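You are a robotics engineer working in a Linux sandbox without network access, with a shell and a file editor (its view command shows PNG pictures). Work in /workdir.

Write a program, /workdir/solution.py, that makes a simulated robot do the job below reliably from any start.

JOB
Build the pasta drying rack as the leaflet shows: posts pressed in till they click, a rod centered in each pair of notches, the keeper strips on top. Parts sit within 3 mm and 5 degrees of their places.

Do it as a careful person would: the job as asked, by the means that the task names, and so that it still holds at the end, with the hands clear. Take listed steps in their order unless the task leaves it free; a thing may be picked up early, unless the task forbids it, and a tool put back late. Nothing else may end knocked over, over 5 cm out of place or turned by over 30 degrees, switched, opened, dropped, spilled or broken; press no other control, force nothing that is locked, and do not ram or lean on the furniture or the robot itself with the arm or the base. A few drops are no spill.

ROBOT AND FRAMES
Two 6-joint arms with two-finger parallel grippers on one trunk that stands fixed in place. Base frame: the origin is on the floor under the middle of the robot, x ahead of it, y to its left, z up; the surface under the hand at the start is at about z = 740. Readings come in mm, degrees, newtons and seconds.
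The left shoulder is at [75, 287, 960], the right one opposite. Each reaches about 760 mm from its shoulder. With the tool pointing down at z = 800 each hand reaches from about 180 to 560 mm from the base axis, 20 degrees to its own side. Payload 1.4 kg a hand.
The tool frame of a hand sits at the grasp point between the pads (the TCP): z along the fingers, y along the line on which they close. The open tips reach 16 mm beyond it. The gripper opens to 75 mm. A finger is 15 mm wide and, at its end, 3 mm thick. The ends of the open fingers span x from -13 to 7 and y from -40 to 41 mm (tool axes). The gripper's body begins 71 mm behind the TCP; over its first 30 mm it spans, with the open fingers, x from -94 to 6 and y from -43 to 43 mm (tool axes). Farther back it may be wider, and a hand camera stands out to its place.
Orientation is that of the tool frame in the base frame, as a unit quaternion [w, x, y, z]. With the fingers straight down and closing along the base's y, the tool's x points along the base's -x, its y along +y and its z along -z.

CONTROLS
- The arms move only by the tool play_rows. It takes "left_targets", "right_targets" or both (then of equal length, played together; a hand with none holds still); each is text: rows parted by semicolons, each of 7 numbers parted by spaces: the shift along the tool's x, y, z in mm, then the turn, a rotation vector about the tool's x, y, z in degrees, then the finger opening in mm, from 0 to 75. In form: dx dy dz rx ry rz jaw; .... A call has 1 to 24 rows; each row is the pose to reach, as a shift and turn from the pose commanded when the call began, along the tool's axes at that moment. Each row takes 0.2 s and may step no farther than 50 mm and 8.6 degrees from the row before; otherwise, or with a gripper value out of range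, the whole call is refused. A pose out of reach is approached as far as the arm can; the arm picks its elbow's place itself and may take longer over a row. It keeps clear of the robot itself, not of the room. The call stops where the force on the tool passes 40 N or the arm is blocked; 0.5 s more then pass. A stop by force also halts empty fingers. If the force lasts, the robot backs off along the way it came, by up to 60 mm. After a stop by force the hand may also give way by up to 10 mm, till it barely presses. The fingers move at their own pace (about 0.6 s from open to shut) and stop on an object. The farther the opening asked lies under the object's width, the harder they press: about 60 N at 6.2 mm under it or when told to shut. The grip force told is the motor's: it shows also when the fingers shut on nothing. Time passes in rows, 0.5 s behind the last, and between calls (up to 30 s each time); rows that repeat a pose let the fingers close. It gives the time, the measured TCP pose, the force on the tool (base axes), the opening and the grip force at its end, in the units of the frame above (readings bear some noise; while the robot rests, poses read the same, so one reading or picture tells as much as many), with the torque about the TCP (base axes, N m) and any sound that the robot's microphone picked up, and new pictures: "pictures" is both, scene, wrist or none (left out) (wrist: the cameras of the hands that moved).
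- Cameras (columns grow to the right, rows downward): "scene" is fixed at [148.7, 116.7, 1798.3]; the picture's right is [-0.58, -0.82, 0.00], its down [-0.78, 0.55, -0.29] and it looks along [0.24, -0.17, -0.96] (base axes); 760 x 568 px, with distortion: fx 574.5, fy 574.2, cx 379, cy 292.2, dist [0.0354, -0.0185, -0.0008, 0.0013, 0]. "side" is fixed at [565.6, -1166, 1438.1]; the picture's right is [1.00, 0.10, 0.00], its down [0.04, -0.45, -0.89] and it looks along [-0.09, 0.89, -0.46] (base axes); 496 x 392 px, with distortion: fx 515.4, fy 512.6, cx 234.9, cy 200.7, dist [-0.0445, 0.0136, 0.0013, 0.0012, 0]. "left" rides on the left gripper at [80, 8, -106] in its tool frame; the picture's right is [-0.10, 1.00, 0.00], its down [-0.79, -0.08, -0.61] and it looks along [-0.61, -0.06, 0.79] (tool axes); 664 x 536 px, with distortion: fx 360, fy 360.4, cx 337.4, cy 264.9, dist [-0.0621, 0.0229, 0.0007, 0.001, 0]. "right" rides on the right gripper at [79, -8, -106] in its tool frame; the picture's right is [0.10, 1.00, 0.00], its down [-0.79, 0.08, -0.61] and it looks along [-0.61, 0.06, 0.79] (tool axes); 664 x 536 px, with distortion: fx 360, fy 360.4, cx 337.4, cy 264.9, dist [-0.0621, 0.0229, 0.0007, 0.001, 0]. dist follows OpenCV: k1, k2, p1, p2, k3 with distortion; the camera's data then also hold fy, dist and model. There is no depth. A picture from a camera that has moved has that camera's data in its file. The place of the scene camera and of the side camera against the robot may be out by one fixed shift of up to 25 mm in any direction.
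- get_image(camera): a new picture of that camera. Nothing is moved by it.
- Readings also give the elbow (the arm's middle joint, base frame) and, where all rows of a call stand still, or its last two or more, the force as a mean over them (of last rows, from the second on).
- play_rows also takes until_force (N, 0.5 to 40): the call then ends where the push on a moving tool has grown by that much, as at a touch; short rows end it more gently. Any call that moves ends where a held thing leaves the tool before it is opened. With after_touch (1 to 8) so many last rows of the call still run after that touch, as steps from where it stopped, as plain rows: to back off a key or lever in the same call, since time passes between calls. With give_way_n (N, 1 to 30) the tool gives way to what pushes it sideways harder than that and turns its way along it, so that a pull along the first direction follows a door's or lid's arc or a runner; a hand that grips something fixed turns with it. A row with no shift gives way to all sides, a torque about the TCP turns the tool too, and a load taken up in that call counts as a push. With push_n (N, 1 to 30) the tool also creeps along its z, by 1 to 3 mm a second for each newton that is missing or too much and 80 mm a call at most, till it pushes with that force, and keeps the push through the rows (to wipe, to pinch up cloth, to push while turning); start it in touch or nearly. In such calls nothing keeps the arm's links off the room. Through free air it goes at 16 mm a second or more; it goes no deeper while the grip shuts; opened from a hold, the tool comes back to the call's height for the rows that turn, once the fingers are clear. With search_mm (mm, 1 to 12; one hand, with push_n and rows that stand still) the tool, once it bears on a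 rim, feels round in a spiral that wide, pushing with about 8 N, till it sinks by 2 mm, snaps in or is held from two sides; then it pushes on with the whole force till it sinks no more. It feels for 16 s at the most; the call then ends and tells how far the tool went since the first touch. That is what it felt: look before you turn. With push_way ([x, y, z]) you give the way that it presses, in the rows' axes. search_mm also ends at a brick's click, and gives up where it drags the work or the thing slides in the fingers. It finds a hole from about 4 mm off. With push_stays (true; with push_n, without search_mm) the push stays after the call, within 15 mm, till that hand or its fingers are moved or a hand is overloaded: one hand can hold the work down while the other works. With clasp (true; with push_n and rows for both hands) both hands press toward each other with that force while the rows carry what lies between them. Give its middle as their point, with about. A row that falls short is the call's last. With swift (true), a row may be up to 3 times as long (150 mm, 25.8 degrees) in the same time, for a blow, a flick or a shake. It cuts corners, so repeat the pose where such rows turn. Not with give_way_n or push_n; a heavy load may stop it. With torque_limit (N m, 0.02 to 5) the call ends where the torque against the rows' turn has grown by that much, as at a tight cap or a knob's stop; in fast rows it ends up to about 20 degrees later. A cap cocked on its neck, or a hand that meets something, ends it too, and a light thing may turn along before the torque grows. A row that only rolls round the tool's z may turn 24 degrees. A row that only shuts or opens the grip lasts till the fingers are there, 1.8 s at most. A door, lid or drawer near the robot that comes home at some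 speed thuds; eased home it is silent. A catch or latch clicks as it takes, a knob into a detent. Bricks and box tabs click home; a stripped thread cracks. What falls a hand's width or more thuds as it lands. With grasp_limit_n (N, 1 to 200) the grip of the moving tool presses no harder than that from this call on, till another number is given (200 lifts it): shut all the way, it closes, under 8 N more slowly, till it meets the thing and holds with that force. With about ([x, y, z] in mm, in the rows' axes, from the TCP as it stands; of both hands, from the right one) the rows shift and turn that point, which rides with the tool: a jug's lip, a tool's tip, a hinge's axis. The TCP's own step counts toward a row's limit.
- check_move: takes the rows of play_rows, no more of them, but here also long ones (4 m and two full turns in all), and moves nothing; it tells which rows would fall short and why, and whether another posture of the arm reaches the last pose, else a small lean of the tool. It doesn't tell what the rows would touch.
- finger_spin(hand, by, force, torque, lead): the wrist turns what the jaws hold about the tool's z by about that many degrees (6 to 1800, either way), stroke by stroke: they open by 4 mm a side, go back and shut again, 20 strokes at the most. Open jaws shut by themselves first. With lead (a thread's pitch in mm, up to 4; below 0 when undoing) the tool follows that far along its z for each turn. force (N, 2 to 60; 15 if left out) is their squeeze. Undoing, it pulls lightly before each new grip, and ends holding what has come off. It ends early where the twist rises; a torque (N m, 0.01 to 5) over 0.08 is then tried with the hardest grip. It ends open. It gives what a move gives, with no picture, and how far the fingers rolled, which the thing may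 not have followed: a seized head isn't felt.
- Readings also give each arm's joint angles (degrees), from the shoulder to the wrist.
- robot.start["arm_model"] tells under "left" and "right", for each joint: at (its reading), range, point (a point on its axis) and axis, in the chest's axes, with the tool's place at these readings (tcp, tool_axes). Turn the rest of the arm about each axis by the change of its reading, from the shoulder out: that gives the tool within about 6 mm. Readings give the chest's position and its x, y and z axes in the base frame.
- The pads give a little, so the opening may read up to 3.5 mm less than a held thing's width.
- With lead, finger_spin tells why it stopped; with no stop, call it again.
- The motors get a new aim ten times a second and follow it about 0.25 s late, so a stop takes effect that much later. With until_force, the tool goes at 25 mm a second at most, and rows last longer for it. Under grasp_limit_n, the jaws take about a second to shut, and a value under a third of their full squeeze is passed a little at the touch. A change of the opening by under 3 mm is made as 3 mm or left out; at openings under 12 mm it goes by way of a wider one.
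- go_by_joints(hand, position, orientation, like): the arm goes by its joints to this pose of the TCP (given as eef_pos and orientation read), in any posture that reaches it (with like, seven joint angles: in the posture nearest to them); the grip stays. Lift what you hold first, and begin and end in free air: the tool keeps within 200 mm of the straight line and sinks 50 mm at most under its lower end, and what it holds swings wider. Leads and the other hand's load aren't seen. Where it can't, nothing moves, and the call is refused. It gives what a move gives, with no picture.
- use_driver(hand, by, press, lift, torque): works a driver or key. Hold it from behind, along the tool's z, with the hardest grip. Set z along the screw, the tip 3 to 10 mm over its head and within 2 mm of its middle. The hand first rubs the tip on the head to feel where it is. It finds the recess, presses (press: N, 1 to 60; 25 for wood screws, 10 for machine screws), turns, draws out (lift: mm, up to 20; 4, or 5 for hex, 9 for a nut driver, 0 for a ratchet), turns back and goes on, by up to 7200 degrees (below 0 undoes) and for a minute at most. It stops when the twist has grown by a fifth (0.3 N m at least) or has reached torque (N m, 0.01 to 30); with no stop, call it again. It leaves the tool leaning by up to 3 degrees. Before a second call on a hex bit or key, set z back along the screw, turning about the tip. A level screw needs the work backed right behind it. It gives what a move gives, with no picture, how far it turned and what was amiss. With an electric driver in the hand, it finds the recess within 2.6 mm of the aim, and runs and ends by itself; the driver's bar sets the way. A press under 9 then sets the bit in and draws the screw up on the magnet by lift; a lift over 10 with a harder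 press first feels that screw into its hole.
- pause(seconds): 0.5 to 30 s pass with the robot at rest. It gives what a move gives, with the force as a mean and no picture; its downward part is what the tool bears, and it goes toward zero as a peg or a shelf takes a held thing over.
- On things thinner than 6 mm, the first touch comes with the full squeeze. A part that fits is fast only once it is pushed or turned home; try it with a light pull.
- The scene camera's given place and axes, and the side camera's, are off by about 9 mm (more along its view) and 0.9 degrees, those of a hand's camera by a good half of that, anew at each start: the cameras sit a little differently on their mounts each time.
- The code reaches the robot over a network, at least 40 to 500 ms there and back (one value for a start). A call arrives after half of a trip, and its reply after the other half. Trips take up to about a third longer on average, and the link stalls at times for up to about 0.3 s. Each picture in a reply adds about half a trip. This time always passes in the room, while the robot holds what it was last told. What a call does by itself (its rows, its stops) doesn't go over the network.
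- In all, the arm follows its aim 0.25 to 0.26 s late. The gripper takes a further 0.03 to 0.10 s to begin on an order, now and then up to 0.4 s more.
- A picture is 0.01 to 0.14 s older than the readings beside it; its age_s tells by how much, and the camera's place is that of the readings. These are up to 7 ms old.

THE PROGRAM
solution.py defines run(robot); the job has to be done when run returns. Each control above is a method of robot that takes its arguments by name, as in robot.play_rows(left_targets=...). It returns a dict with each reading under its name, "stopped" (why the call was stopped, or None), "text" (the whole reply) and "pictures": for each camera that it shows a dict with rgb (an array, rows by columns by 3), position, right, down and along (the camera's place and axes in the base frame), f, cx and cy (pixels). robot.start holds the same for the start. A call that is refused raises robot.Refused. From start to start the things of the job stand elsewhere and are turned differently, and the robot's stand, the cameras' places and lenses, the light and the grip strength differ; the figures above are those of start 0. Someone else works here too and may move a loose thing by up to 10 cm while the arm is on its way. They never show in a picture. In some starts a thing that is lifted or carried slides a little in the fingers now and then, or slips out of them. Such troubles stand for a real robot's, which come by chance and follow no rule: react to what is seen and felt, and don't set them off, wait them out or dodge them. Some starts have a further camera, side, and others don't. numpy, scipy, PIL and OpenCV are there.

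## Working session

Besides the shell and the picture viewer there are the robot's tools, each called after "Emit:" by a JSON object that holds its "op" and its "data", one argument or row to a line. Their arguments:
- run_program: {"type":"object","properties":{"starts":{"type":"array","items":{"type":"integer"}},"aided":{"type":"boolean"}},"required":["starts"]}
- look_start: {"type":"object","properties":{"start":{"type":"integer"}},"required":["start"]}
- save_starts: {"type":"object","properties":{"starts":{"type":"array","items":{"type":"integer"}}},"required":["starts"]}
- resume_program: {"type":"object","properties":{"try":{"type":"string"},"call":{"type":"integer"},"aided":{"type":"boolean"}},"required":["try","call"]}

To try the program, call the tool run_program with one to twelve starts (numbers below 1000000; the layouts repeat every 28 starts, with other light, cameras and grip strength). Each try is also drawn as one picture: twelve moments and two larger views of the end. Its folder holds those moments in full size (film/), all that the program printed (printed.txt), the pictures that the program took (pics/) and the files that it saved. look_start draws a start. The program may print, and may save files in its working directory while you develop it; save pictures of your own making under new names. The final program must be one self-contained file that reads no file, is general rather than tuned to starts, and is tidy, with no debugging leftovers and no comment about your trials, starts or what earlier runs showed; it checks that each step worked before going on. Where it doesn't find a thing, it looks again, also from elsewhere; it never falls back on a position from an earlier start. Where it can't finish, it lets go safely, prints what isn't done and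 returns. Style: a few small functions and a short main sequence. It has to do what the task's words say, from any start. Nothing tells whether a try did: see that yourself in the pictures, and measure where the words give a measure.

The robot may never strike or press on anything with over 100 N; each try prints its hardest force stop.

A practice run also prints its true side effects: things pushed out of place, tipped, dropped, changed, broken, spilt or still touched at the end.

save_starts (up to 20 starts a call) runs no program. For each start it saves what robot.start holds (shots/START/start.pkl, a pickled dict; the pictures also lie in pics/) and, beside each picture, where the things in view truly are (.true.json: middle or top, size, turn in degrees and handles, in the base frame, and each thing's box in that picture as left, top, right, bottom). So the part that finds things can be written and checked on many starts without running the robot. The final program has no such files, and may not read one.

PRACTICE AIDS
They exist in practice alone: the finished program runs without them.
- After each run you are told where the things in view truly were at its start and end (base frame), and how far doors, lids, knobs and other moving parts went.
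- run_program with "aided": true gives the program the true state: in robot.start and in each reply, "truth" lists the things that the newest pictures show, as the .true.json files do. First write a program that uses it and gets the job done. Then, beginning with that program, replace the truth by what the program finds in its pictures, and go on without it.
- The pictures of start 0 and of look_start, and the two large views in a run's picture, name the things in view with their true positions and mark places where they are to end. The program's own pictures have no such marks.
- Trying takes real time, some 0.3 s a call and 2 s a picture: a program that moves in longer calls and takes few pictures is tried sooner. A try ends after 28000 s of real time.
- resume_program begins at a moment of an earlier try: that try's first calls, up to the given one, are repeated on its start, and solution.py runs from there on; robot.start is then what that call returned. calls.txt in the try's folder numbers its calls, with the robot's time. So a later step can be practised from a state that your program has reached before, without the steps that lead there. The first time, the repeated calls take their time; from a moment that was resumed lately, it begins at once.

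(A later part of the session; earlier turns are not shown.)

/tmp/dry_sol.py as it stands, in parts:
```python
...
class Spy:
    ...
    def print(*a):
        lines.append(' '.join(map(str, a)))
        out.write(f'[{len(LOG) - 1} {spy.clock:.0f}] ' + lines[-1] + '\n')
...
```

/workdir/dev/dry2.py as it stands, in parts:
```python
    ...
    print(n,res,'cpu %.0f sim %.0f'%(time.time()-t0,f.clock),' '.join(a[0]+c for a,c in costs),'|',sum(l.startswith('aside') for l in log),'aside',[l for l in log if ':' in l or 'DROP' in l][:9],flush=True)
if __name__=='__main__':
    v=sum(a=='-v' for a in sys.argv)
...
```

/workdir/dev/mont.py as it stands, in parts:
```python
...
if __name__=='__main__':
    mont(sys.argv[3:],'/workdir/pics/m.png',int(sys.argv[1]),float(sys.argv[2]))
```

```bash
cd /workdir; cat src/d_views.py src/e_finding.py
```

```text
def warmth(colour):
    """Well above zero for wood, about zero for the robot and the paper, below it for the table."""
    return (colour[..., 0] - colour[..., 1:].mean(-1)) / (colour.mean(-1) + 12)


def balanced(rgb, casts):
    """The picture without its camera's colour cast, going by the table's teal in it and in the pictures before it."""
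    image = rgb.astype(np.float32)
    table = image[(warmth(image) < -.22) & (image[..., 1] > .8 * image[..., 2])]
    if len(table) > 8000:
        casts.append(np.median(table, 0) / np.median(table[:, 1]) / TEAL)
    image /= np.clip(np.median(casts or [1], 0), .83, 1.18)
    glaring = rgb >= 250        # where red is cut off, green and blue tell what it would be
    image[..., 0] = np.maximum(image[..., 0], glaring[..., 0] * (1.5 * image[..., 1] - .5 * image[..., 2]))
    image[glaring.all(2)] = 255
    return image


def edge_candidates(image, pixels, normals, sorts, reach):
    """Places along each normal that look like the expected edge, and how much so."""
    steps, along = np.arange(-reach - 4, reach + 4.01, .5), normals[:, ::-1] * [1, -1]
    profile = 0
    for k in (-1, 0, 1):
        at = ((pixels + k * along)[:, None] + steps[:, None] * normals[:, None]).astype(np.float32)
        profile = profile + cv2.remap(image, at, None, cv2.INTER_LINEAR, borderMode=cv2.BORDER_REPLICATE) / 3

    def beside(values, k):
        return values[:, 8 + k:len(steps) - 8 + k]

    change = norm(profile[:, 4:] + profile[:, 3:-1] - profile[:, 1:-3] - profile[:, :-4], axis=2) / 2
    far_in, inward, step, outward, far_out = [beside(np.pad(change, ((0, 0), (2, 2))), k) for k in range(-2, 3)]
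    peak = (step > inward) & (step >= np.max([far_in, outward, far_out], 0))
    warm, light = warmth(profile), profile.mean(2)
    warm_in, warm_out, light_in, light_out = beside(warm, -4), beside(warm, 4), beside(light, -4), beside(light, 4)
    contrast = 2 * step / (light_in + light_out + 30)
    on_wood = ramp(contrast, .06, .2) * ramp(warm_out, .04, .14)
    on_other = ramp(warm_in - warm_out, .08, .3) * ramp(warm_out, .3, .1) * ramp(contrast, .04, .12)
    hole = ramp((light_in - light_out) / (light_in + 5), .1, .35)
    outline, crease, hole = ramp(warm_in, .04, .14) * [np.maximum(on_other, .5 * on_wood), .6 * on_wood, hole]
    grey = .5 * ramp(warm_in, -.15, -.08) * np.maximum(on_other, ramp((light_out - light_in) / (light_out + 5), .1, .35))
    like = peak * np.choose(sorts[:, None], [outline, crease, hole, np.maximum(outline, grey)])
    where = steps[8:-8] + .25 * peak * (inward - outward) / np.minimum(inward - 2 * step + outward, -1e-3)
    best = np.argsort(-like, 1)[:, :max(3, reach // 3)]
    return np.take_along_axis(where, best, 1), np.take_along_axis(like, best, 1)


def nearest_edges(where, like, width):
    trust = like * np.exp(-where ** 2 / (2 * width ** 2))
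    pick = np.arange(len(where)), trust.argmax(1)
    return where[pick], trust[pick]


def best_guess(A, done, where, like, weight):
    """The best of many corrections, each drawn by taking a few of the edge candidates at their word.

    A tells how far the edges move for unknowns of unit doubt; done is the correction made so far.
    """
    U, size, V = np.linalg.svd(A, full_matrices=False)
    n = max(1, int((np.abs(U * size).max(0) > .4).sum()))
    B, prior = U[:, :n] * size[:n], -V[:n] @ done
    guesses = [np.zeros((1, n)), prior[None]]
    for _ in range(max(25, 4 * where.shape[1])):
        drawn, doubt = np.tile(prior, (12, 1)), np.eye(n)
        for _ in range(min(n + 4, 20)):
            spread = ((B @ doubt) * B).sum(1)
            appeal = like.max(1) * weight * np.minimum(spread, 25) * (spread > .5)
            if appeal.sum() <= 0:
                break
            k = RANDOM.choice(len(appeal), p=appeal / appeal.sum())
            miss = where[k] - (drawn @ B[k])[:, None]
            odds = np.log(like[k] + 1e-9) - miss ** 2 / (2 * spread[k] + 1) + RANDOM.gumbel(size=miss.shape)
            gain = doubt @ B[k] / (spread[k] + .3)
            drawn = drawn + np.outer(miss[np.arange(12), odds.argmax(1)] * (odds.max(1) > -5), gain)
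            doubt = doubt - np.outer(gain, doubt @ B[k])
        guesses.append(drawn)

    def merit(guess):
        return (nearest_edges(where - (B @ guess)[:, None], like, 1.2)[1] * weight).sum() - ((guess - prior) ** 2).sum()

    def polished(guess):
        for width in (2, 1.5, 1, 1):
            miss, trust = nearest_edges(where - (B @ guess)[:, None], like, width)
            weighted = B.T * trust * weight
            guess = np.linalg.solve(np.eye(n) + weighted @ B, prior + weighted @ (miss + B @ guess))
        return guess

    return V[:n].T @ max(map(polished, sorted(np.vstack(guesses), key=merit)[-8:]), key=merit)


def in_sight(points, eye, balls, parts):
    """Which points are not behind the robot's plate, these balls or these parts."""
    def past_the_balls(rays):
        abreast = unit(rays) @ middles.T
        along = np.clip(abreast, 0, norm(rays, axis=1)[:, None])
        return ((middles ** 2).sum(1) - 2 * along * abreast + along ** 2 > (balls[:, 3] + 5) ** 2).all(1)

    middles = balls[:, :3] - eye
    seen = np.concatenate([past_the_balls(rays) for rays in np.array_split(points - eye, len(points) // 500 + 1)])
    seen &= ~PLATE.hides(points - 9 * X, eye - 9 * X)
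    for part in parts:
        back = inv(part.pose())
        seen[seen] = ~part.shape.hides(apply(back, points[seen]), apply(back, eye))
    return seen


class View:
    """One picture, taken with the robot standing as it does now."""

    def __init__(self, world, name, picture):
        self.world, self.picture, self.camera = world, picture, world.cameras[name]
        self.image = balanced(picture['rgb'], world.casts[name])
        self.open = np.pad(np.ones(np.subtract(self.image.shape[:2], 10), np.uint8), 5)
        if name in world.arms:
            self.mask_hand(world.arms[name])
        self.balls = np.concatenate([arm.all_balls() for arm in world.arms.values() if arm.name != name])

    def mask_hand(self, arm):
        doubt = np.sqrt(np.diag(self.world.estimate.covariance)[arm.camera.index[:3]].max())
        finger = FINGER_CORNERS + Y * arm.width / 2
        body = list(itertools.product((-94, 6), (-50, 50), (-71, -100)))
        for corners in (finger, finger * [1, -1, 1], body):
            hull = cv2.convexHull(project(self.picture, arm.camera.local, corners).astype(np.int32))
            cv2.polylines(cv2.fillPoly(self.open, [hull], 0), [hull], True, 0, int(8 + 12 * doubt))

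    def shows(self, points, parts=()):
        """Which points are in the picture and not behind the robot or these parts."""
        camera = self.camera.pose()
        column, row = np.clip(project(self.picture, camera, points), 0, np.subtract(self.open.shape[::-1], 1)).astype(int).T
        seen = self.open[row, column] > 0
        seen[seen] = in_sight(points[seen], camera[:3, 3], self.balls, parts)
        return seen

    def changes(self):
        """Where things look other than in each of the earlier pictures from above (1), soft shadows aside."""
        least = np.inf
        for rgb in self.world.overviews:
            change = cv2.GaussianBlur(np.log((self.picture['rgb'] + 10.) / (rgb + 10.)), (0, 0), .8)
            shade = cv2.medianBlur(np.clip(128 + 64 * change.mean(2), 0, 255).astype(np.uint8), 41) / 64 - 2
            least = np.minimum(least, norm(change - shade[..., None], axis=2))
        return ramp(least, .05, .13).astype(np.float32)

    def edges(self, parts):
        """The parts' visible edge points: pixel, outward normal, sort, owner, weight and slopes by the unknowns."""
        camera, found = self.camera.pose(), []
        for k, part in enumerate(parts):
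            T = part.pose()
            at, tangent, out, sort = part.shape.seen_from(apply(inv(T), camera[:3, 3]))
            found.append((apply(T, at), tangent @ T[:3, :3].T, out @ T[:3, :3].T, sort, np.full(len(at), k)))
        found = [np.concatenate(column) for column in zip(*found)]
        seen = self.shows(found[0], [part for part in self.world.parts if part.known or part in parts])
        at, tangent, out, sort, owner = [column[seen] for column in found]
        pixels = project(self.picture, camera, at)
        G = np.stack([project(self.picture, camera, at + .1 * axis) - pixels for axis in (X, Y, Z)], 2) * 10
        along = np.einsum('nij,nj->ni', G, tangent)
        normals = unit(along)[:, ::-1] * [1, -1]
        normals *= np.where(np.einsum('ni,nij,nj->n', normals, G, out) < 0, -1, 1)[:, None]
        ways = np.einsum('ni,nij->nj', normals, G)
        J = self.camera.slopes(at, -ways)
        for k, part in enumerate(parts):
            J[owner == k] += part.slopes(at[owner == k], ways[owner == k])
        return pixels, normals, sort, owner, np.minimum(1, norm(along, axis=1) * .75), J

    def agreement(self, part):
        """Grows with each of the part's edge points that shows where it should, and shrinks with each that does not."""
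        pixels, normals, sorts, _, weight, _ = self.edges([part])
        if not len(pixels):
            return 0
        trust = nearest_edges(*edge_candidates(self.image, pixels, normals, np.where(sorts == OUTLINE, GLOSSY, sorts), 2), 1.2)[1]
        return (weight * (sorts != CREASE)) @ (ramp(trust, .1, .4) - .15)

    def fit(self, parts, least=.45, farthest=70):
        """Correct the estimate by this picture, unless too few edges are found.

        Returns for each part how many of its edge points should show and how many do, and whether that was enough.
        """
        estimate = self.world.estimate
        S = np.linalg.cholesky(estimate.covariance + 1e-9 * np.eye(len(estimate.covariance)))
        done = np.zeros(len(S))
        for turn in range(4):
            pixels, normals, sorts, owner, weight, J = self.edges(parts)
            if len(pixels) < 10:
                estimate.correct(-S @ done)
                return np.zeros((len(parts), 2)), False
            A = J @ S
            spread = np.percentile(norm(A, axis=1), 98)
            reach = int(np.clip(3 * spread, 4, min(farthest, (70, 25, 4, 4)[turn])))
            where, like = edge_candidates(self.image, pixels, normals, sorts, reach)
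            change = best_guess(A, done, where, like, weight) if turn < 2 and spread > 1 else 0 * done
            worth = weight / np.maximum(1, np.bincount(owner, weight) / 100)[owner]
            for width in (1.5, 1, .8):
                miss, trust = nearest_edges(where - (A @ change)[:, None], like, width)
                weighted = A.T * trust * worth
                H = np.eye(len(done)) + weighted @ A
                change = np.linalg.solve(H, weighted @ (miss + A @ change) - done)
            done += change
            estimate.correct(S @ change)
        hit = (trust > .12) & (np.abs(miss) < 1.3)
        due = weight * (sorts != CREASE)
        tally = np.stack([np.bincount(owner, w, len(parts)) for w in (due, due * hit)], 1)
        self.last = pixels, hit, done  # DEV
        if tally[:, 1].sum() < least * max(tally[:, 0].sum(), 25):
            estimate.correct(-S @ done)
            return tally, False
        estimate.covariance = S @ np.linalg.solve(H, S.T)
        return tally, True


# ---------------------------------------------------------------- finding things

CELL, CELLS = 3, 520        # the chart: a picture redrawn as if seen from above
CHART = np.stack(np.meshgrid(*[(np.arange(CELLS) - CELLS // 2) * CELL + middle for middle in (500, 50)]), -1)
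SIZE = {'base': (360, 170), 'holder': (270, 70), 'post': (BARREL, 22), 'rail': (360, 22), 'rod': (220, 12), 'strip': (360, 22)}
# The height of a lying part's origin as it comes, and from there to its outline.
RESTS = {'base': (0, 20), 'holder': (0, 20), 'post': (11, 0), 'rail': (11, 4), 'strip': (6, 3), 'rod': (CRADLE, 0)}

# The ways in which a part may lie that look alike from afar.
ATTITUDES = {'post': [np.eye(4), pose(BARREL * X, 180 * Z)], 'rail': [turned(roll, 0, 0) for roll in (0, 90, -90, 180)],
             'rod': [np.eye(4)], 'strip': [np.eye(4), turned(90, 0, 0)]}


def colours(view, points, image=None):
    pixels = project(view.picture, view.camera.pose(), points.reshape(-1, 3)).reshape(-1, points.shape[-2], 2)
    image = view.image if image is None else image[..., None]
    return cv2.remap(image * view.open[..., None], pixels.astype(np.float32), None, cv2.INTER_LINEAR)


def wood_chart(view, height, fresh):
    """Whether each cell at this height shows wood that is not accounted for (1), the table (-1), or neither.

    With fresh, what counts is whether it has newly come there.
    """
    points, eye = np.dstack([CHART, np.full((CELLS, CELLS), height)]), view.camera.pose()[:3, 3]
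    warm = warmth(colours(view, points))
    wood = ramp(warm, .03, .13) - ramp(-warm, .1, .25)
    if fresh:
        wood = np.minimum(2 * colours(view, points, view.changes()) - 1, 2 * wood + 1)
    behind = eye + (points[wood > 0] - eye) * (eye[2] - TABLE) / (eye[2] - height)
    wood[wood > 0] *= view.shows(behind, [] if fresh else view.world.known())
    return wood.astype(np.float32)


def bars(view, length, width, height, fresh=False):
    """The poses at this height where the picture looks most like a wooden bar of this size, each with how much so."""
    wood, peaks = wood_chart(view, height, fresh), []

    def mean(image, size, *middles):
        blurred = cv2.blur(image, tuple(int(s / CELL / 2) * 2 + 1 for s in size))
        return sum(np.roll(blurred, (-round(v / CELL), -round(u / CELL)), (0, 1)) for u, v in middles)

    for angle in range(0, 180, 2):
        turn = cv2.getRotationMatrix2D((CELLS // 2, CELLS // 2), angle, 1)
        image = cv2.warpAffine(wood, turn, (CELLS, CELLS))
        merit = (mean(image, (length - 6, width - 6), (0, 0))
                 - .3 * mean(image, (length - 20, 9), (0, width / 2 + 10), (0, -width / 2 - 10))
                 + .1 * mean(image, (15, width - 6), (length / 2 - 9, 0), (-length / 2 + 9, 0))
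                 - .2 * mean(image, (15, width - 6), (length / 2 + 9, 0), (-length / 2 - 9, 0)))
        for row, column in np.argwhere((merit > (.9 if fresh else 1.2)) & (merit == cv2.dilate(merit, np.ones((9, 41))))):
            peaks.append((merit[row, column], *CHART[0, 0] + cv2.invertAffineTransform(turn) @ [column, row, 1] * CELL, angle))
    found = []
    for merit, x, y, angle in sorted(peaks, reverse=True):
        if all((np.abs(apply(inv(T), (x, y, height))[:2]) > (length / 2, width)).any() for T, _ in found):
            found.append((pose((x, y, height), angle * Z), merit))
            print('   peak', round(merit, 2), found[-1][0][:3, 3], angle)  # DEV
    return found[:4]


def could_be(view, kind, T):
    """Posts are told from longer bars by their ends, rods from their cradle by being pale, rails from strips by their notches."""
    along = np.arange(-4.5 * PITCH, 4.5 * PITCH, 2)
    colour = colours(view, np.array([apply(T, np.c_[along, 0 * along + y, 0 * along]) for y in range(-12, 13, 4)]))
    warm, light = warmth(colour) > .05, np.log(colour.mean(2) + 5)
    if kind == 'post':
        ends = np.array([apply(T, np.c_[way * np.arange(145, 175, 3), np.zeros((10, 2))]) for way in (1, -1)])
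        beyond = [(warmth(colours(view, end[None])[0]) > 0) & view.shows(end - 12 * Z, view.world.known()) for end in ends]
        return all(wood.mean() < .6 for wood in beyond)
    if kind == 'rod':
        pale = np.average(light[3] - light[::6].min(0), weights=warm[3] * (np.abs(along) < 100) + 1e-6)
        print('   pale', pale)  # DEV
        return pale > .6 or warm[::6].mean() > .6
    wave = (light - cv2.blur(light, (PITCH // 2, 1))) * warm
    notched = np.abs(wave @ np.exp(2j * np.pi * along / PITCH)).mean() > .04 * warm.sum(1).max()
    return kind != ('strip' if notched else 'rail')


def settled(view, kind, T):
    """Where a bar that is seen at T comes to lie: the lowest pose along the line of sight, on top of all that is known."""
    length, eye = SIZE[kind][0], view.camera.pose()[:3, 3]
    belly = np.c_[np.linspace(-length / 2, length / 2, 60), np.zeros(60), np.full(60, -11 if kind in ('post', 'rail') else -6)]
    moves = np.outer(np.arange(70, -35, -1), (eye - T[:3, 3]) / (eye - T[:3, 3])[2])
    poses = np.array([[shifted(*move) @ T @ turned(0, pitch, 0) for move in moves] for pitch in sorted(range(-16, 17), key=abs)])
    depths = np.logical_and.accumulate(gaps(apply(poses, belly), view.world.solids()).min(2) > 0, 1).sum(1)
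    return poses[depths.argmax(), depths.max()] if 0 < depths.max() < len(moves) else None


def lying(view, part):
    """Poses of the middle of a part that lies somewhere, with their doubt. One that has gone astray may lie on anything."""
    world, kind, (middle, above) = view.world, part.kind, RESTS[part.kind]
    if not part.astray():
        found = bars(view, *SIZE[kind], TABLE + middle + above)
        yield from ((shifted(0, 0, -above) @ T, [40, 40, .3, .1, .1, 5]) for T, _ in found if could_be(view, kind, T))
        return
    eye, twins = view.camera.pose()[:3, 3], [twin for twin in world.of_kind(kind) if twin.known]
    for fresh in (True, False)[view.camera.parent is not None:]:
        found = [bar for height in (20, RAIL_LEVEL + 28)[:1 + fresh] for bar in bars(view, *SIZE[kind], TABLE + height, fresh)]
        for T, _ in sorted(found, key=lambda bar: -bar[1]):
            behind = 1.5 * apply(T, np.outer(np.arange(-90, 91, 5), X)) - .5 * eye
            if in_sight(behind, eye, NO_BALLS, twins).mean() > .4 and (fresh or could_be(view, kind, T)):
                yield from ((T, [40, 40, 3, 2, 1.5, 5]) for T in [settled(view, kind, T)] if T is not None)


def guesses(view, part):
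    """Groups of poses that the part may have, with their doubt and parent, the likeliest first."""
    world, last = view.world, part.pose()
    unmoved = [([last], [3, 3, 3, 0, 1, 1] if part.kind in ROUND else [3, 3, .5, .3, .2, 1], part.parent)] * int(last[2, 3] > 0)
    if unmoved and (part.parent or part.kind == 'base'):
        yield unmoved.pop()
    if part.kind == 'post':
        sockets = [(world.holder, shifted(x, 0, HOLDER) @ UP) for x in (-105, -35, 35, 105)]
        for parent, socket in sockets + [(world.base, seat) for seat in SEATS['post']]:
            T = parent.pose() @ socket
            if parent.known and not any(p.known and norm(offset(T, p.pose())[:3]) < 20 for p in world.of_kind('post')):
                yield [T], [.3 if parent is world.holder else 2, .5, .5, 0, .7, .7], parent
    for T, doubt in lying(view, part):
        T = T @ turned(0, 0, 180 * (T[:3, 0] @ last[:3, 0] < 0))
        T = T @ shifted(-BARREL / 2 * (part.kind == 'post'), 0, 0)
        yield [T @ turn for turn in ATTITUDES[part.kind]] if part.astray() else [T], doubt, None
    yield from unmoved


def realign(part, views):
    """Slide a bar along its length to where most of it shows, which its long edges leave open; tells whether it moved."""
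    home, merits = part.local, {}
    for shift in (*range(-36, 37, 4), *range(44, 101, 8), *range(-100, -43, 8)):
        part.local = home @ shifted(shift, 0, 0)
        merits[shift] = sum(view.agreement(part) for view in views) - (shift != 0) * (6 + abs(shift) / 12)
    shift = max(merits, key=merits.get)
    part.local = home @ shifted(shift, 0, 0)
    part.blur([4 * (shift != 0), 0, 0, 0, 0, 0])
    realign.last = merits  # DEV
    return shift != 0


def find(view, part, vet=None):
    """Look for a part in this picture; one that has gone astray must also pass the vetting."""
    last, enough = (part.pose(), 0, part.parent), .5 if part.kind == 'holder' else .65     # posts hide some of the holder
    vet = vet if part.astray() else None

    def fit(T, least):
        part.put(T, doubt, parent)
        reach = 5 * view.picture['f'] / norm(T[:3, 3] - view.camera.pose()[:3, 3])
        due, seen = view.fit([part], least, int(reach) + 3)[0][0]
        print('   fit', part.kind, round(due), round(seen / max(due, 1), 2))  # DEV
        return seen / max(due, 25)

    for poses, doubt, parent in guesses(view, part):
        least = enough - .15 * bool(vet and not parent)
        part.known = fit(max(poses, key=lambda T: fit(T, 2)) if poses[1:] else poses[0], least) >= least
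        if part.known and (not vet or vet(view, part)):
            return True
        part.known = False
        part.put(*last)
    return False


def find_fixtures(view):
    """Note the table's edges, what lies beyond them, and the leaflet."""
    world, points = view.world, np.dstack([CHART, np.full((CELLS, CELLS), TABLE)])
    colour = colours(view, points)

    def largest(mask, grain):
        mask = cv2.morphologyEx(mask.astype(np.uint8), cv2.MORPH_OPEN, np.ones((grain, grain)))
        _, labels, stats, _ = cv2.connectedComponentsWithStats(mask)
        return (labels > 0) & (labels == 1 + np.argmax(np.r_[stats[1:, cv2.CC_STAT_AREA], 0]))

    table = largest(warmth(colour) < -.2, 3)
    if table.sum() < 5000:
        raise Trouble('the table is not in sight')
    table = (warmth(colour) < -.2) & (colour.mean(2) < 1.4 * np.median(colour[table].mean(1)))
    table = cv2.morphologyEx(table.astype(np.uint8), cv2.MORPH_OPEN, np.ones((5, 5))) > 0
    (front, right), (back, left) = world.table = np.percentile(CHART[table], (.1, 99.9), axis=0)
    world.fixtures.update(back=(np.eye(4), (back, -1500, 0), (1500, 1500, 2000)),
                          left=(np.eye(4), (front, left, 0), (1500, 1500, 2000)),
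                          right=(np.eye(4), (front, -1500, 0), (1500, right, TABLE + 150)))
    paper = (np.abs(warmth(colour)) < .15) & (colour.mean(2) > 1.2 * np.median(colour[table].mean(1)))
    paper &= ((CHART > world.table[0] + (200, 50)) & (CHART < world.table[1] - (15, 50))).all(2)
    paper[paper] = view.shows(points[paper])
    paper = largest(cv2.morphologyEx(paper.astype(np.uint8), cv2.MORPH_CLOSE, np.ones((3, 3))), 2)
    if paper.sum() > 1500:
        hull = cv2.approxPolyDP(cv2.convexHull(CHART[paper].astype(np.float32)), 8, True)[:, 0]
        a, b = max(zip(hull, np.roll(hull, -1, 0)), key=lambda side: side[0][1] - side[1][1])
        foot = pose((*(a + b) / 2, TABLE), np.degrees(np.arctan2(b[0] - a[0], a[1] - b[1])) * Z)
        world.fixtures['leaflet'] = foot @ turned(0, 25, 0), (0, -norm(a - b) / 2 - 10, 0), (150, norm(a - b) / 2 + 10, 330)


def cradle(world):
    """The rods that lie in their cradle, and its pose; x runs along the rods."""
    rods = [rod for rod in world.of_kind('rod') if rod.known and not rod.parent and abs(rod.pose()[2, 3] - TABLE - CRADLE) < 4]
    if not rods:
        return rods, None
    along = rods[0].pose()[:3, 0]
    return rods, pose(np.mean([rod.pose()[:3, 3] for rod in rods], 0), np.degrees(np.arctan2(along[1], along[0])) * Z)
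```

```bash
cd /workdir; cat runs/026_start157/printed.txt | head -60; sed -n 590,700p runs/026_start157/calls.txt | tr '\n' ';'; ls runs/026_start157; cat dev/lib.py | head -60
```

```text
fill: the base has moved
fill: no way to bring a strip to its place
fill: the base has moved
fill: the base has moved
fill: no way to bring a strip to its place
fill: no way to bring a strip to its place
fill: no way to bring a strip to its place
fill: the base has moved
fill: a strip does not go in
fill: no way to bring a strip to its place
fill: no way to bring a strip to its place
fill: no way to bring a strip to its place
fill: no way to bring a strip to its place
fill: no way to bring a strip to its place
fill: no way to bring a strip to its place
fill: no way to bring a strip to its place
put_down: no place to put a strip down
put_down: no place to put a strip down
put_down: no place to put a strip down
Not done: 2 strips to place
590 912.6 s play_rows;591 912.7 s get_image;592 912.8 s get_image;593 915.1 s play_rows;594 916.3 s play_rows;595 917.9 s play_rows;596 918.8 s play_rows;597 920.8 s play_rows;598 921.0 s get_image;599 921.1 s get_image;600 927.5 s play_rows;601 930.9 s play_rows;602 930.9 s get_image;603 931.0 s get_image;604 931.1 s get_image;605 933.6 s play_rows;606 934.8 s play_rows;607 935.9 s play_rows;608 937.7 s play_rows;609 938.9 s play_rows;610 938.9 s get_image;611 939.0 s get_image;612 939.1 s get_image;613 941.2 s play_rows;614 943.1 s play_rows;615 943.2 s get_image;616 943.3 s get_image;617 943.4 s get_image;618 947.9 s play_rows;619 953.5 s play_rows;620 955.4 s play_rows;621 955.5 s get_image;622 955.6 s get_image;623 957.9 s play_rows;624 959.0 s play_rows;625 960.6 s play_rows;626 961.6 s play_rows;627 963.5 s play_rows;628 963.6 s get_image;629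 963.7 s get_image;630 970.0 s play_rows;631 971.7 s play_rows;632 971.8 s get_image;633 971.9 s get_image;634 972.0 s get_image;635 974.6 s play_rows;636 975.8 s play_rows;637 976.9 s play_rows;638 978.7 s play_rows;639 979.9 s play_rows;640 979.9 s get_image;641 980.0 s get_image;642 980.2 s get_image;643 982.2 s play_rows;644 984.2 s play_rows;645 984.2 s get_image;646 984.3 s get_image;647 984.5 s get_image;648 990.1 s play_rows;649 990.1 s get_image;650 994.6 s play_rows;651 994.6 s get_image;652 999.5 s play_rows;653 1005.6 s play_rows;654 1010.8 s play_rows;655 1010.8 s get_image;656 1011.0 s get_image;657 1013.4 s play_rows;658 1014.5 s play_rows;659 1016.1 s play_rows;660 1017.1 s play_rows;661 1019.0 s play_rows;662 1019.1 s get_image;663 1019.2 s get_image;664 1026.1 s play_rows;665 1031.5 s play_rows;666 1034.6 s play_rows;667 1034.7 s get_image;668 1034.8 s get_image;669 1034.9 s get_image;670 1046.3 s play_rows;671 1051.7 s play_rows;672 1052.7 s play_rows;673 1052.8 s get_image;674 1053.4 s get_image;675 1059.0 s play_rows;676 1059.0 s get_image;677 1066.1 s play_rows;678 1067.5 s play_rows;679 1067.5 s get_image;680 1080.4 s play_rows;681 1083.8 s play_rows;682 1083.9 s get_image;683 1084.0 s get_image;684 1092.8 s play_rows;685 1099.2 s play_rows;686 1103.3 s play_rows;687 1103.4 s get_image;688 1103.9 s get_image;689 1109.3 s play_rows;690 1109.4 s get_image;691 1116.4 s play_rows;692 1117.3 s play_rows;693 1117.4 s get_image;694 1124.5 s play_rows;695 1125.7 s play_rows;696 1125.8 s get_image;697 1131.4 s play_rows;698 1131.4 s get_image;699 1141.3 s play_rows;700 1144.5 s play_rows;calls.txt
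film
film.png
pics
printed.txt
solution.py
import glob,pickle,os
import numpy as np
np.set_printoptions(precision=2,suppress=True,linewidth=200)
for f in sorted(glob.glob('/workdir/src/[a-y]_*.py')): exec(compile(open(f).read(),f,'exec'))
def load(run): return pickle.load(open(glob.glob(f'/workdir/runs/{run}*/log.pkl')[0],'rb'))
def save(im,name='m'): cv2.imwrite(f'/workdir/pics/{name}.png',im[...,::-1])
def shot(s): return pickle.load(open(f'/workdir/shots/{s}/start.pkl','rb'))
def grid(ims,cols):
    h=max(i.shape[0] for i in ims);w=max(i.shape[1] for i in ims)
    L=[np.pad(i,((0,h-i.shape[0]),(0,w-i.shape[1]),(0,0))) for i in ims]
    while len(L)%cols: L.append(L[0]*0)
    return np.vstack([np.hstack(L[i:i+cols]) for i in range(0,len(L),cols)])
def gamma(im,g=.6): return (255*(im/255.)**g).astype(np.uint8)
def pics(run):
    L=load(run);out=[]
    for i,(n,kw,r) in enumerate(L):
        if isinstance(r,dict):
            for c,p in r.get('pictures',{}).items():
                if p['rgb'].ndim<3: p['rgb']=cv2.imdecode(p['rgb'],1)
                out.append((i,c,p))
    return out
```

```bash
cd /workdir; ls runs/026_start157/pics | grep png | awk -F_ '$1>=640 && $1<=690' | tr '\n' ' '; cat > dev/pp.py <<'E'
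import sys,glob,cv2,numpy as np
run=sys.argv[1]; ims=[]
crop=None
for a in sys.argv[2:]:
    f=glob.glob(f'/workdir/runs/{run}/pics/{int(a):03d}_*.png')[0]
    im=cv2.imread(f); im=(255*(im/255.)**.75).astype(np.uint8)
    cv2.putText(im,f.split('/')[-1],(5,20),0,.6,(0,0,255),2); ims.append(im)
h=max(i.shape[0] for i in ims);w=max(i.shape[1] for i in ims)
L=[np.pad(i,((0,h-i.shape[0]),(0,w-i.shape[1]),(0,0))) for i in ims]
cols=2 if len(L)<=4 else 3
while len(L)%cols: L.append(L[0]*0)
im=np.vstack([np.hstack(L[i:i+cols]) for i in range(0,len(L),cols)])
s=min(1,1900/im.shape[1])
cv2.imwrite('/workdir/pics/m.png',cv2.resize(im,None,fx=s,fy=s,interpolation=cv2.INTER_AREA))
E
python dev/pp.py 026_start157 656 662 663 667 668 669
```

```text
640_left.png 641_scene.png 645_left.png 646_scene.png 652_left.png 653_scene.png 656_right.png 657_left.png 658_scene.png 664_right.png 665_left.png 666_scene.png 669_right.png 670_left.png 671_scene.png 673_left.png 675_right.png 679_right.png 680_scene.png 686_right.png 687_scene.png Traceback (most recent call last):
  File "/workdir/dev/pp.py", line 5, in <module>
    f=glob.glob(f'/workdir/runs/{run}/pics/{int(a):03d}_*.png')[0]
      ~~~~~~~~~~~~~~~~~~~~~~~~~~~~~~~~~~~~~~~~~~~~~~~~~~~~~~~~~^^^
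IndexError: list index out of range
```

View /workdir/pics/m.png

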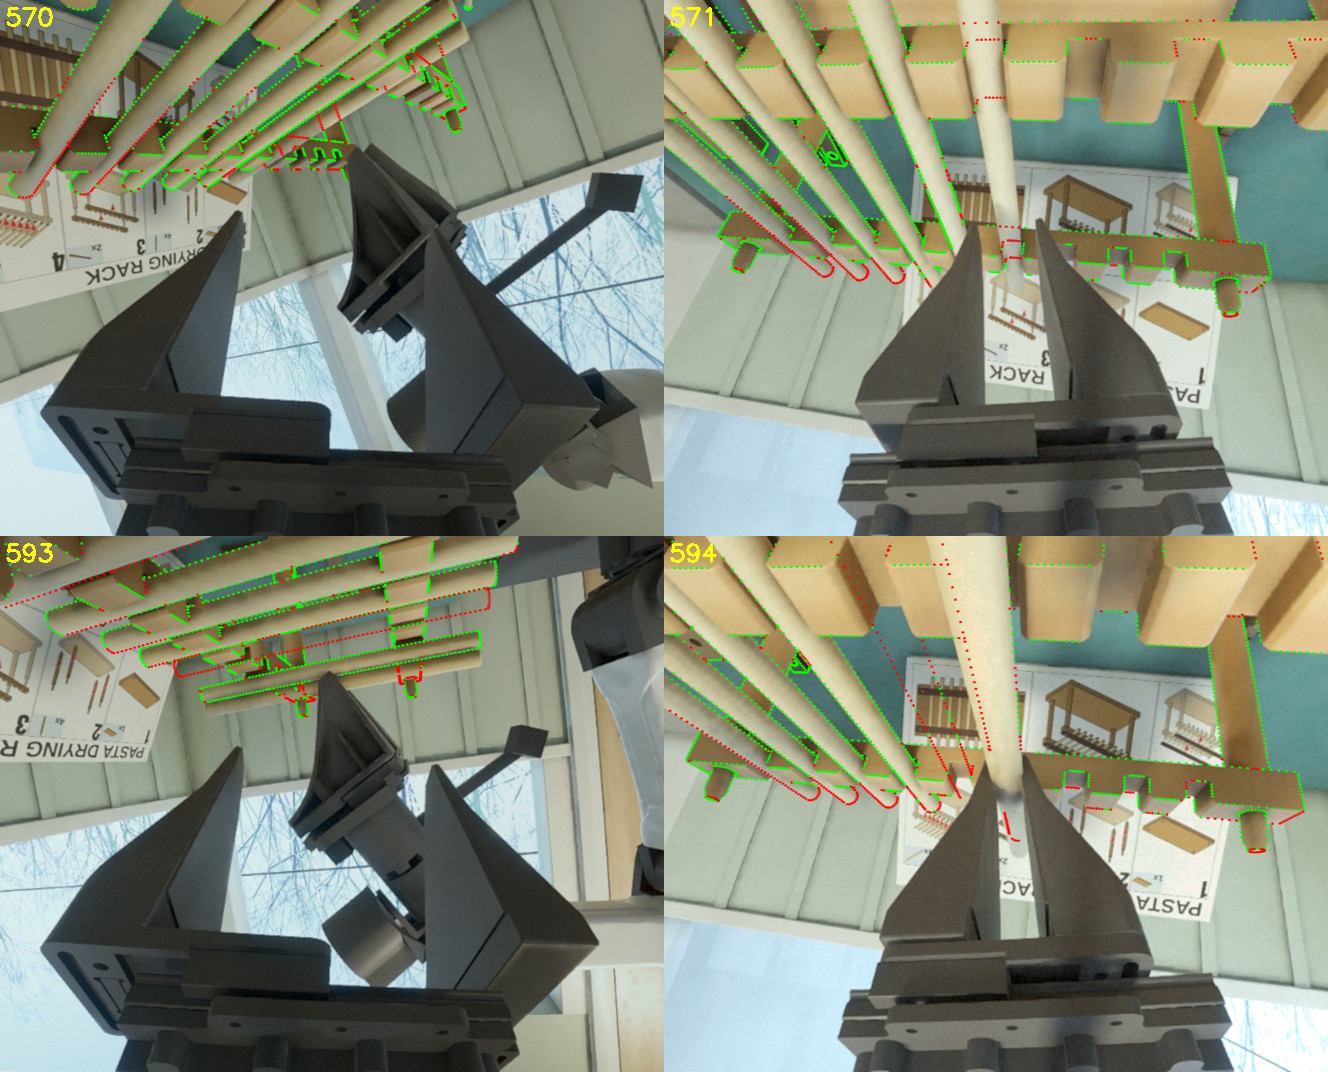

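```bash
cd /workdir; cat runs/026_start157/pics/640_left.json; echo; cat > dev/pp.py <<'E'
import sys,glob,cv2,numpy as np
def table(run):
    calls=[l.split() for l in open(f'/workdir/runs/{run}/calls.txt') if l.split() and l.split()[0].isdigit()]
    g=[(int(c[0]),float(c[1])) for c in calls if c[-1]=='get_image']
    P=sorted(glob.glob(f'/workdir/runs/{run}/pics/*.png'),key=lambda f:int(f.split('/')[-1].split('_')[0]))
    P=[p for p in P if not p.split('/')[-1].startswith('000')]
    return g,P
if __name__=='__main__':
    run=sys.argv[1]; ims=[]
    g,P=table(run)
    if len(sys.argv)==2: print(len(g),len(P)); sys.exit()
    M={c:(p,t) for (c,t),p in zip(g,P)}
    if sys.argv[2]=='ls':
        print(' '.join(f"{c}:{M[c][0].split('_')[-1][0]}" for c in M if int(sys.argv[3])<=c<=int(sys.argv[4]))); sys.exit()
    for a in sys.argv[2:]:
        f,t=M[int(a)]
        im=cv2.imread(f); im=(255*(im/255.)**.75).astype(np.uint8)
        cv2.putText(im,f'{a} {t:.0f}s '+f.split('/')[-1],(5,20),0,.6,(0,0,255),2); ims.append(im)
    h=max(i.shape[0] for i in ims);w=max(i.shape[1] for i in ims)
    L=[np.pad(i,((0,h-i.shape[0]),(0,w-i.shape[1]),(0,0))) for i in ims]
    cols=2 if len(L)<=4 else 3
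    while len(L)%cols: L.append(L[0]*0)
    im=np.vstack([np.hstack(L[i:i+cols]) for i in range(0,len(L),cols)])
    s=min(1,1900/im.shape[1])
    cv2.imwrite('/workdir/pics/m.png',cv2.resize(im,None,fx=s,fy=s,interpolation=cv2.INTER_AREA))
E
python dev/pp.py 026_start157; python dev/pp.py 026_start157 ls 640 700; head -3 runs/026_start157/calls.txt; ls runs/026_start157/pics | grep png | head -8
```

```text
{"position": [238.5, 140.1, 1090.5], "right": [0.133, 0.9823, -0.1322], "down": [0.5067, 0.0473, 0.8608], "along": [0.8518, -0.1814, -0.4915], "f": 360.0, "cx": 337.4, "cy": 264.9, "fy": 360.4, "dist": [-0.0621, 0.0229, 0.0007, 0.001, 0], "model": "radial", "age_s": 0.117}
319 319
640:r 641:l 642:s 645:r 646:l 647:s 649:l 651:r 655:r 656:s 662:r 663:s 667:l 668:r 669:s 673:s 674:s 676:l 679:l 682:r 683:s 687:s 688:s 690:l 693:l 696:l 698:l
1 0.8 s go_by_joints
2 1.6 s go_by_joints
3 2.8 s play_rows
000_left.png
000_right.png
000_scene.png
000_side.png
008_scene.png
011_left.png
013_left.png
016_left.png
```

```bash
cd /workdir; python dev/pp.py 026_start157 647 656 663 669 673 668
```

```text
(no output)
```

View /workdir/pics/m.png

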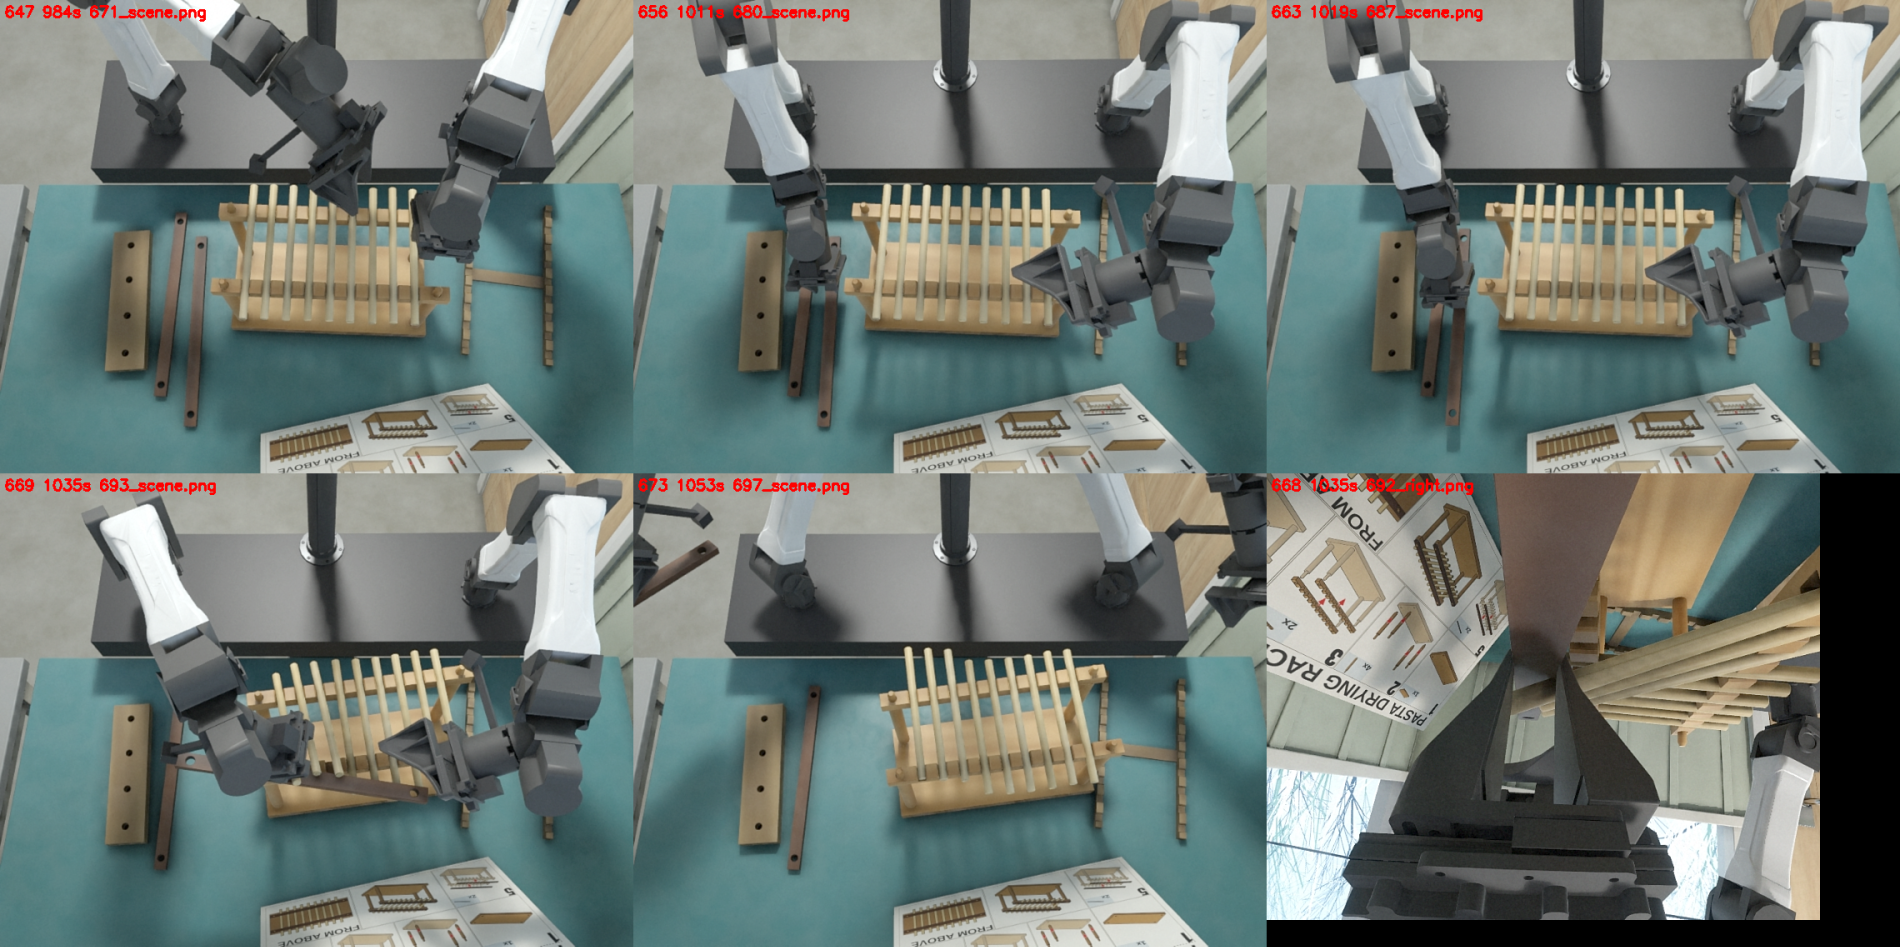

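```bash
cd /workdir; python dev/pp.py 026_start157 655 662 667 668; for n in 679 686 691 692; do cat runs/026_start157/pics/${n}_*.json | cut -c1-150; echo; done; cat dev/dry.py; cat dev/wrap.py; cat dev/mk.sh
```

```text
{"position": [244.5, -252.0, 824.7], "right": [-0.1174, 0.9903, -0.0746], "down": [0.2435, 0.1016, 0.9646], "along": [0.9628, 0.0951, -0.253], "f": 36

{"position": [275.4, -250.2, 833.0], "right": [-0.1148, 0.9908, -0.0709], "down": [0.2417, 0.0971, 0.9655], "along": [0.9636, 0.0937, -0.2507], "f": 3

{"position": [334.7, 184.7, 1110.7], "right": [0.1125, 0.5552, -0.8241], "down": [0.643, 0.5916, 0.4864], "along": [0.7575, -0.5847, -0.2904], "f": 36

{"position": [453.3, -184.9, 1080.5], "right": [-0.9931, -0.006, -0.1169], "down": [-0.1124, 0.3226, 0.9398], "along": [0.0321, 0.9465, -0.3211], "f":

"""dry run of the whole plan on a kinematic robot with true poses; pictures only for the fixtures"""
from fake import *
import replay,sys,time,os,subprocess
def dry(n,verbose):
    m=replay.module('/tmp/dry_sol.py');f=Fake(n);T=f.start['truth'];log=[]
    def pr(*a,**k):
        s=' '.join(map(str,a));log.append(s)
        if verbose and not s.startswith('  ') or verbose>1: print(s,flush=True)
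    import why;why.patch(m)
    m.print=pr;m.confirm=lambda *a,**k:True;m.review=m.rest;m.audit=lambda *a:None
    y=m.Arm.yielding;m.Arm.yielding=staticmethod(lambda j,f,p=(0,0,0):y(j,f,p)*(np.isscalar(f) and type(f) is int))
    m.Arm.friction=staticmethod(lambda q:np.full(6,1e-3));m.Arm.PLAY=np.full(6,1e-4)
    def scan(w,v,vet=None):
        if v.camera is w.cameras['scene']: v.__init__(w,'scene',f.start['pictures']['scene'])
        if not w.base.known:
            todo={k:w.of_kind(k) for k in('base','rail','strip','rod')};P=[]
            for t in T:
                k=t['name'].split()[-1];c=t['centre']
                if k=='post': P.append(np.array(c))
                if k in todo:
                    p=todo[k].pop();p.known=True;p.put(pose((c[0],c[1],dict(base=740,rail=751,strip=746,rod=758)[k]),(0,0,t['yaw']%180)),0)
            P.sort(key=lambda c:c[0]);d=P[1]-P[0];c=P[0]+1.5*d
            w.holder.put(pose((c[0],c[1],740),(0,0,np.degrees(np.arctan2(d[1],d[0])))),0);w.holder.known=True
            for p,x in zip(w.of_kind('post'),(-105,-35,35,105)): p.put(w.holder.pose()@shifted(x,0,24)@UP,0,w.holder);p.known=True
            # line the scene camera up with the truth
            v.fit([p for p in w.parts if p.known],.2)
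        return True
    def grasp(w,plan,g=m.grasp): f.grip=m.jaws_for(plan.part.kind,plan.hold)[0]-1;g(w,plan)
    m.grasp=grasp
    def fol(w,ways,forces=0,g=m.World.follow):
        g(w,ways,forces)
        if np.ndim(forces) and forces[-1]>9: w.clicks+=1
    m.World.follow=fol
    m.scan=scan;t0=time.time();res='ok'
    m.real_run(m.Spy(f));res=log[-1]
    costs=[l.split(']')[1].split()[:2] for l in log if l.startswith('fill ')]
    print(n,res,'cpu %.0f sim %.0f'%(time.time()-t0,f.clock),' '.join(a[0]+c for a,c in costs),'|',sum(l.startswith('aside') for l in log),'aside',[l for l in log if ':' in l][:3],flush=True)
if __name__=='__main__':
    v=sum(a=='-v' for a in sys.argv)
    for n in [int(a) for a in sys.argv[1:] if a!='-v']: dry(n,v)


# ---- DEV wrapper
import pickle, time, traceback
np.set_printoptions(precision=2, suppress=True, linewidth=200)
LOG = []


class Spy:
    def __init__(self, robot):
        self.r, self.start, self.Refused, self.clock = robot, robot.start, robot.Refused, 0
        LOG.append(('start', {}, robot.start))

    def __getattr__(self, name):
        def call(**kw):
            try:
                r = getattr(self.r, name)(**kw)
            except self.Refused as e:
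                LOG.append((name, kw, str(e)))
                raise
            k = dict(r)
            k['pictures'] = {n: dict(p, rgb=cv2.imencode('.png', p['rgb'])[1]) for n, p in r.get('pictures', {}).items()}
            LOG.append((name, kw, k))
            self.clock = r.get('clock', self.clock)
            return r
        return call


real_run = run


def run(robot):
    global print
    import builtins
    t, spy, out, lines = time.time(), Spy(robot), open('dev.txt', 'w'), []

    def print(*a):
        lines.append(' '.join(map(str, a)))
        out.write(f'[{len(LOG) - 1} {spy.clock:.0f}] ' + lines[-1] + '\n')
    try:
        real_run(spy)
    except Exception:
        print(traceback.format_exc()[-700:])
    finally:
        out.close()
        pickle.dump(LOG, open('log.pkl', 'wb'))
        builtins.print(lines[-1], '| troubles', sum(':' in l for l in lines[:-1]), 'real', round(time.time() - t), 'cpu', round(time.process_time()))
#!/bin/bash
# mk.sh exp.py : experiment build;  mk.sh : dev build of the full program;  mk.sh dry : only /tmp/dry_sol.py
cd /workdir/dev
cat ../src/[a-z]_*.py wrap.py > /tmp/dry_sol.py
if [ "$1" = dry ]; then exit; elif [ -n "$1" ]; then cat ../src/[a-y]_*.py aid.py $1 wrap.py > ../solution.py; else cp /tmp/dry_sol.py ../solution.py; fi
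python -m py_compile ../solution.py && wc -l ../solution.py
```

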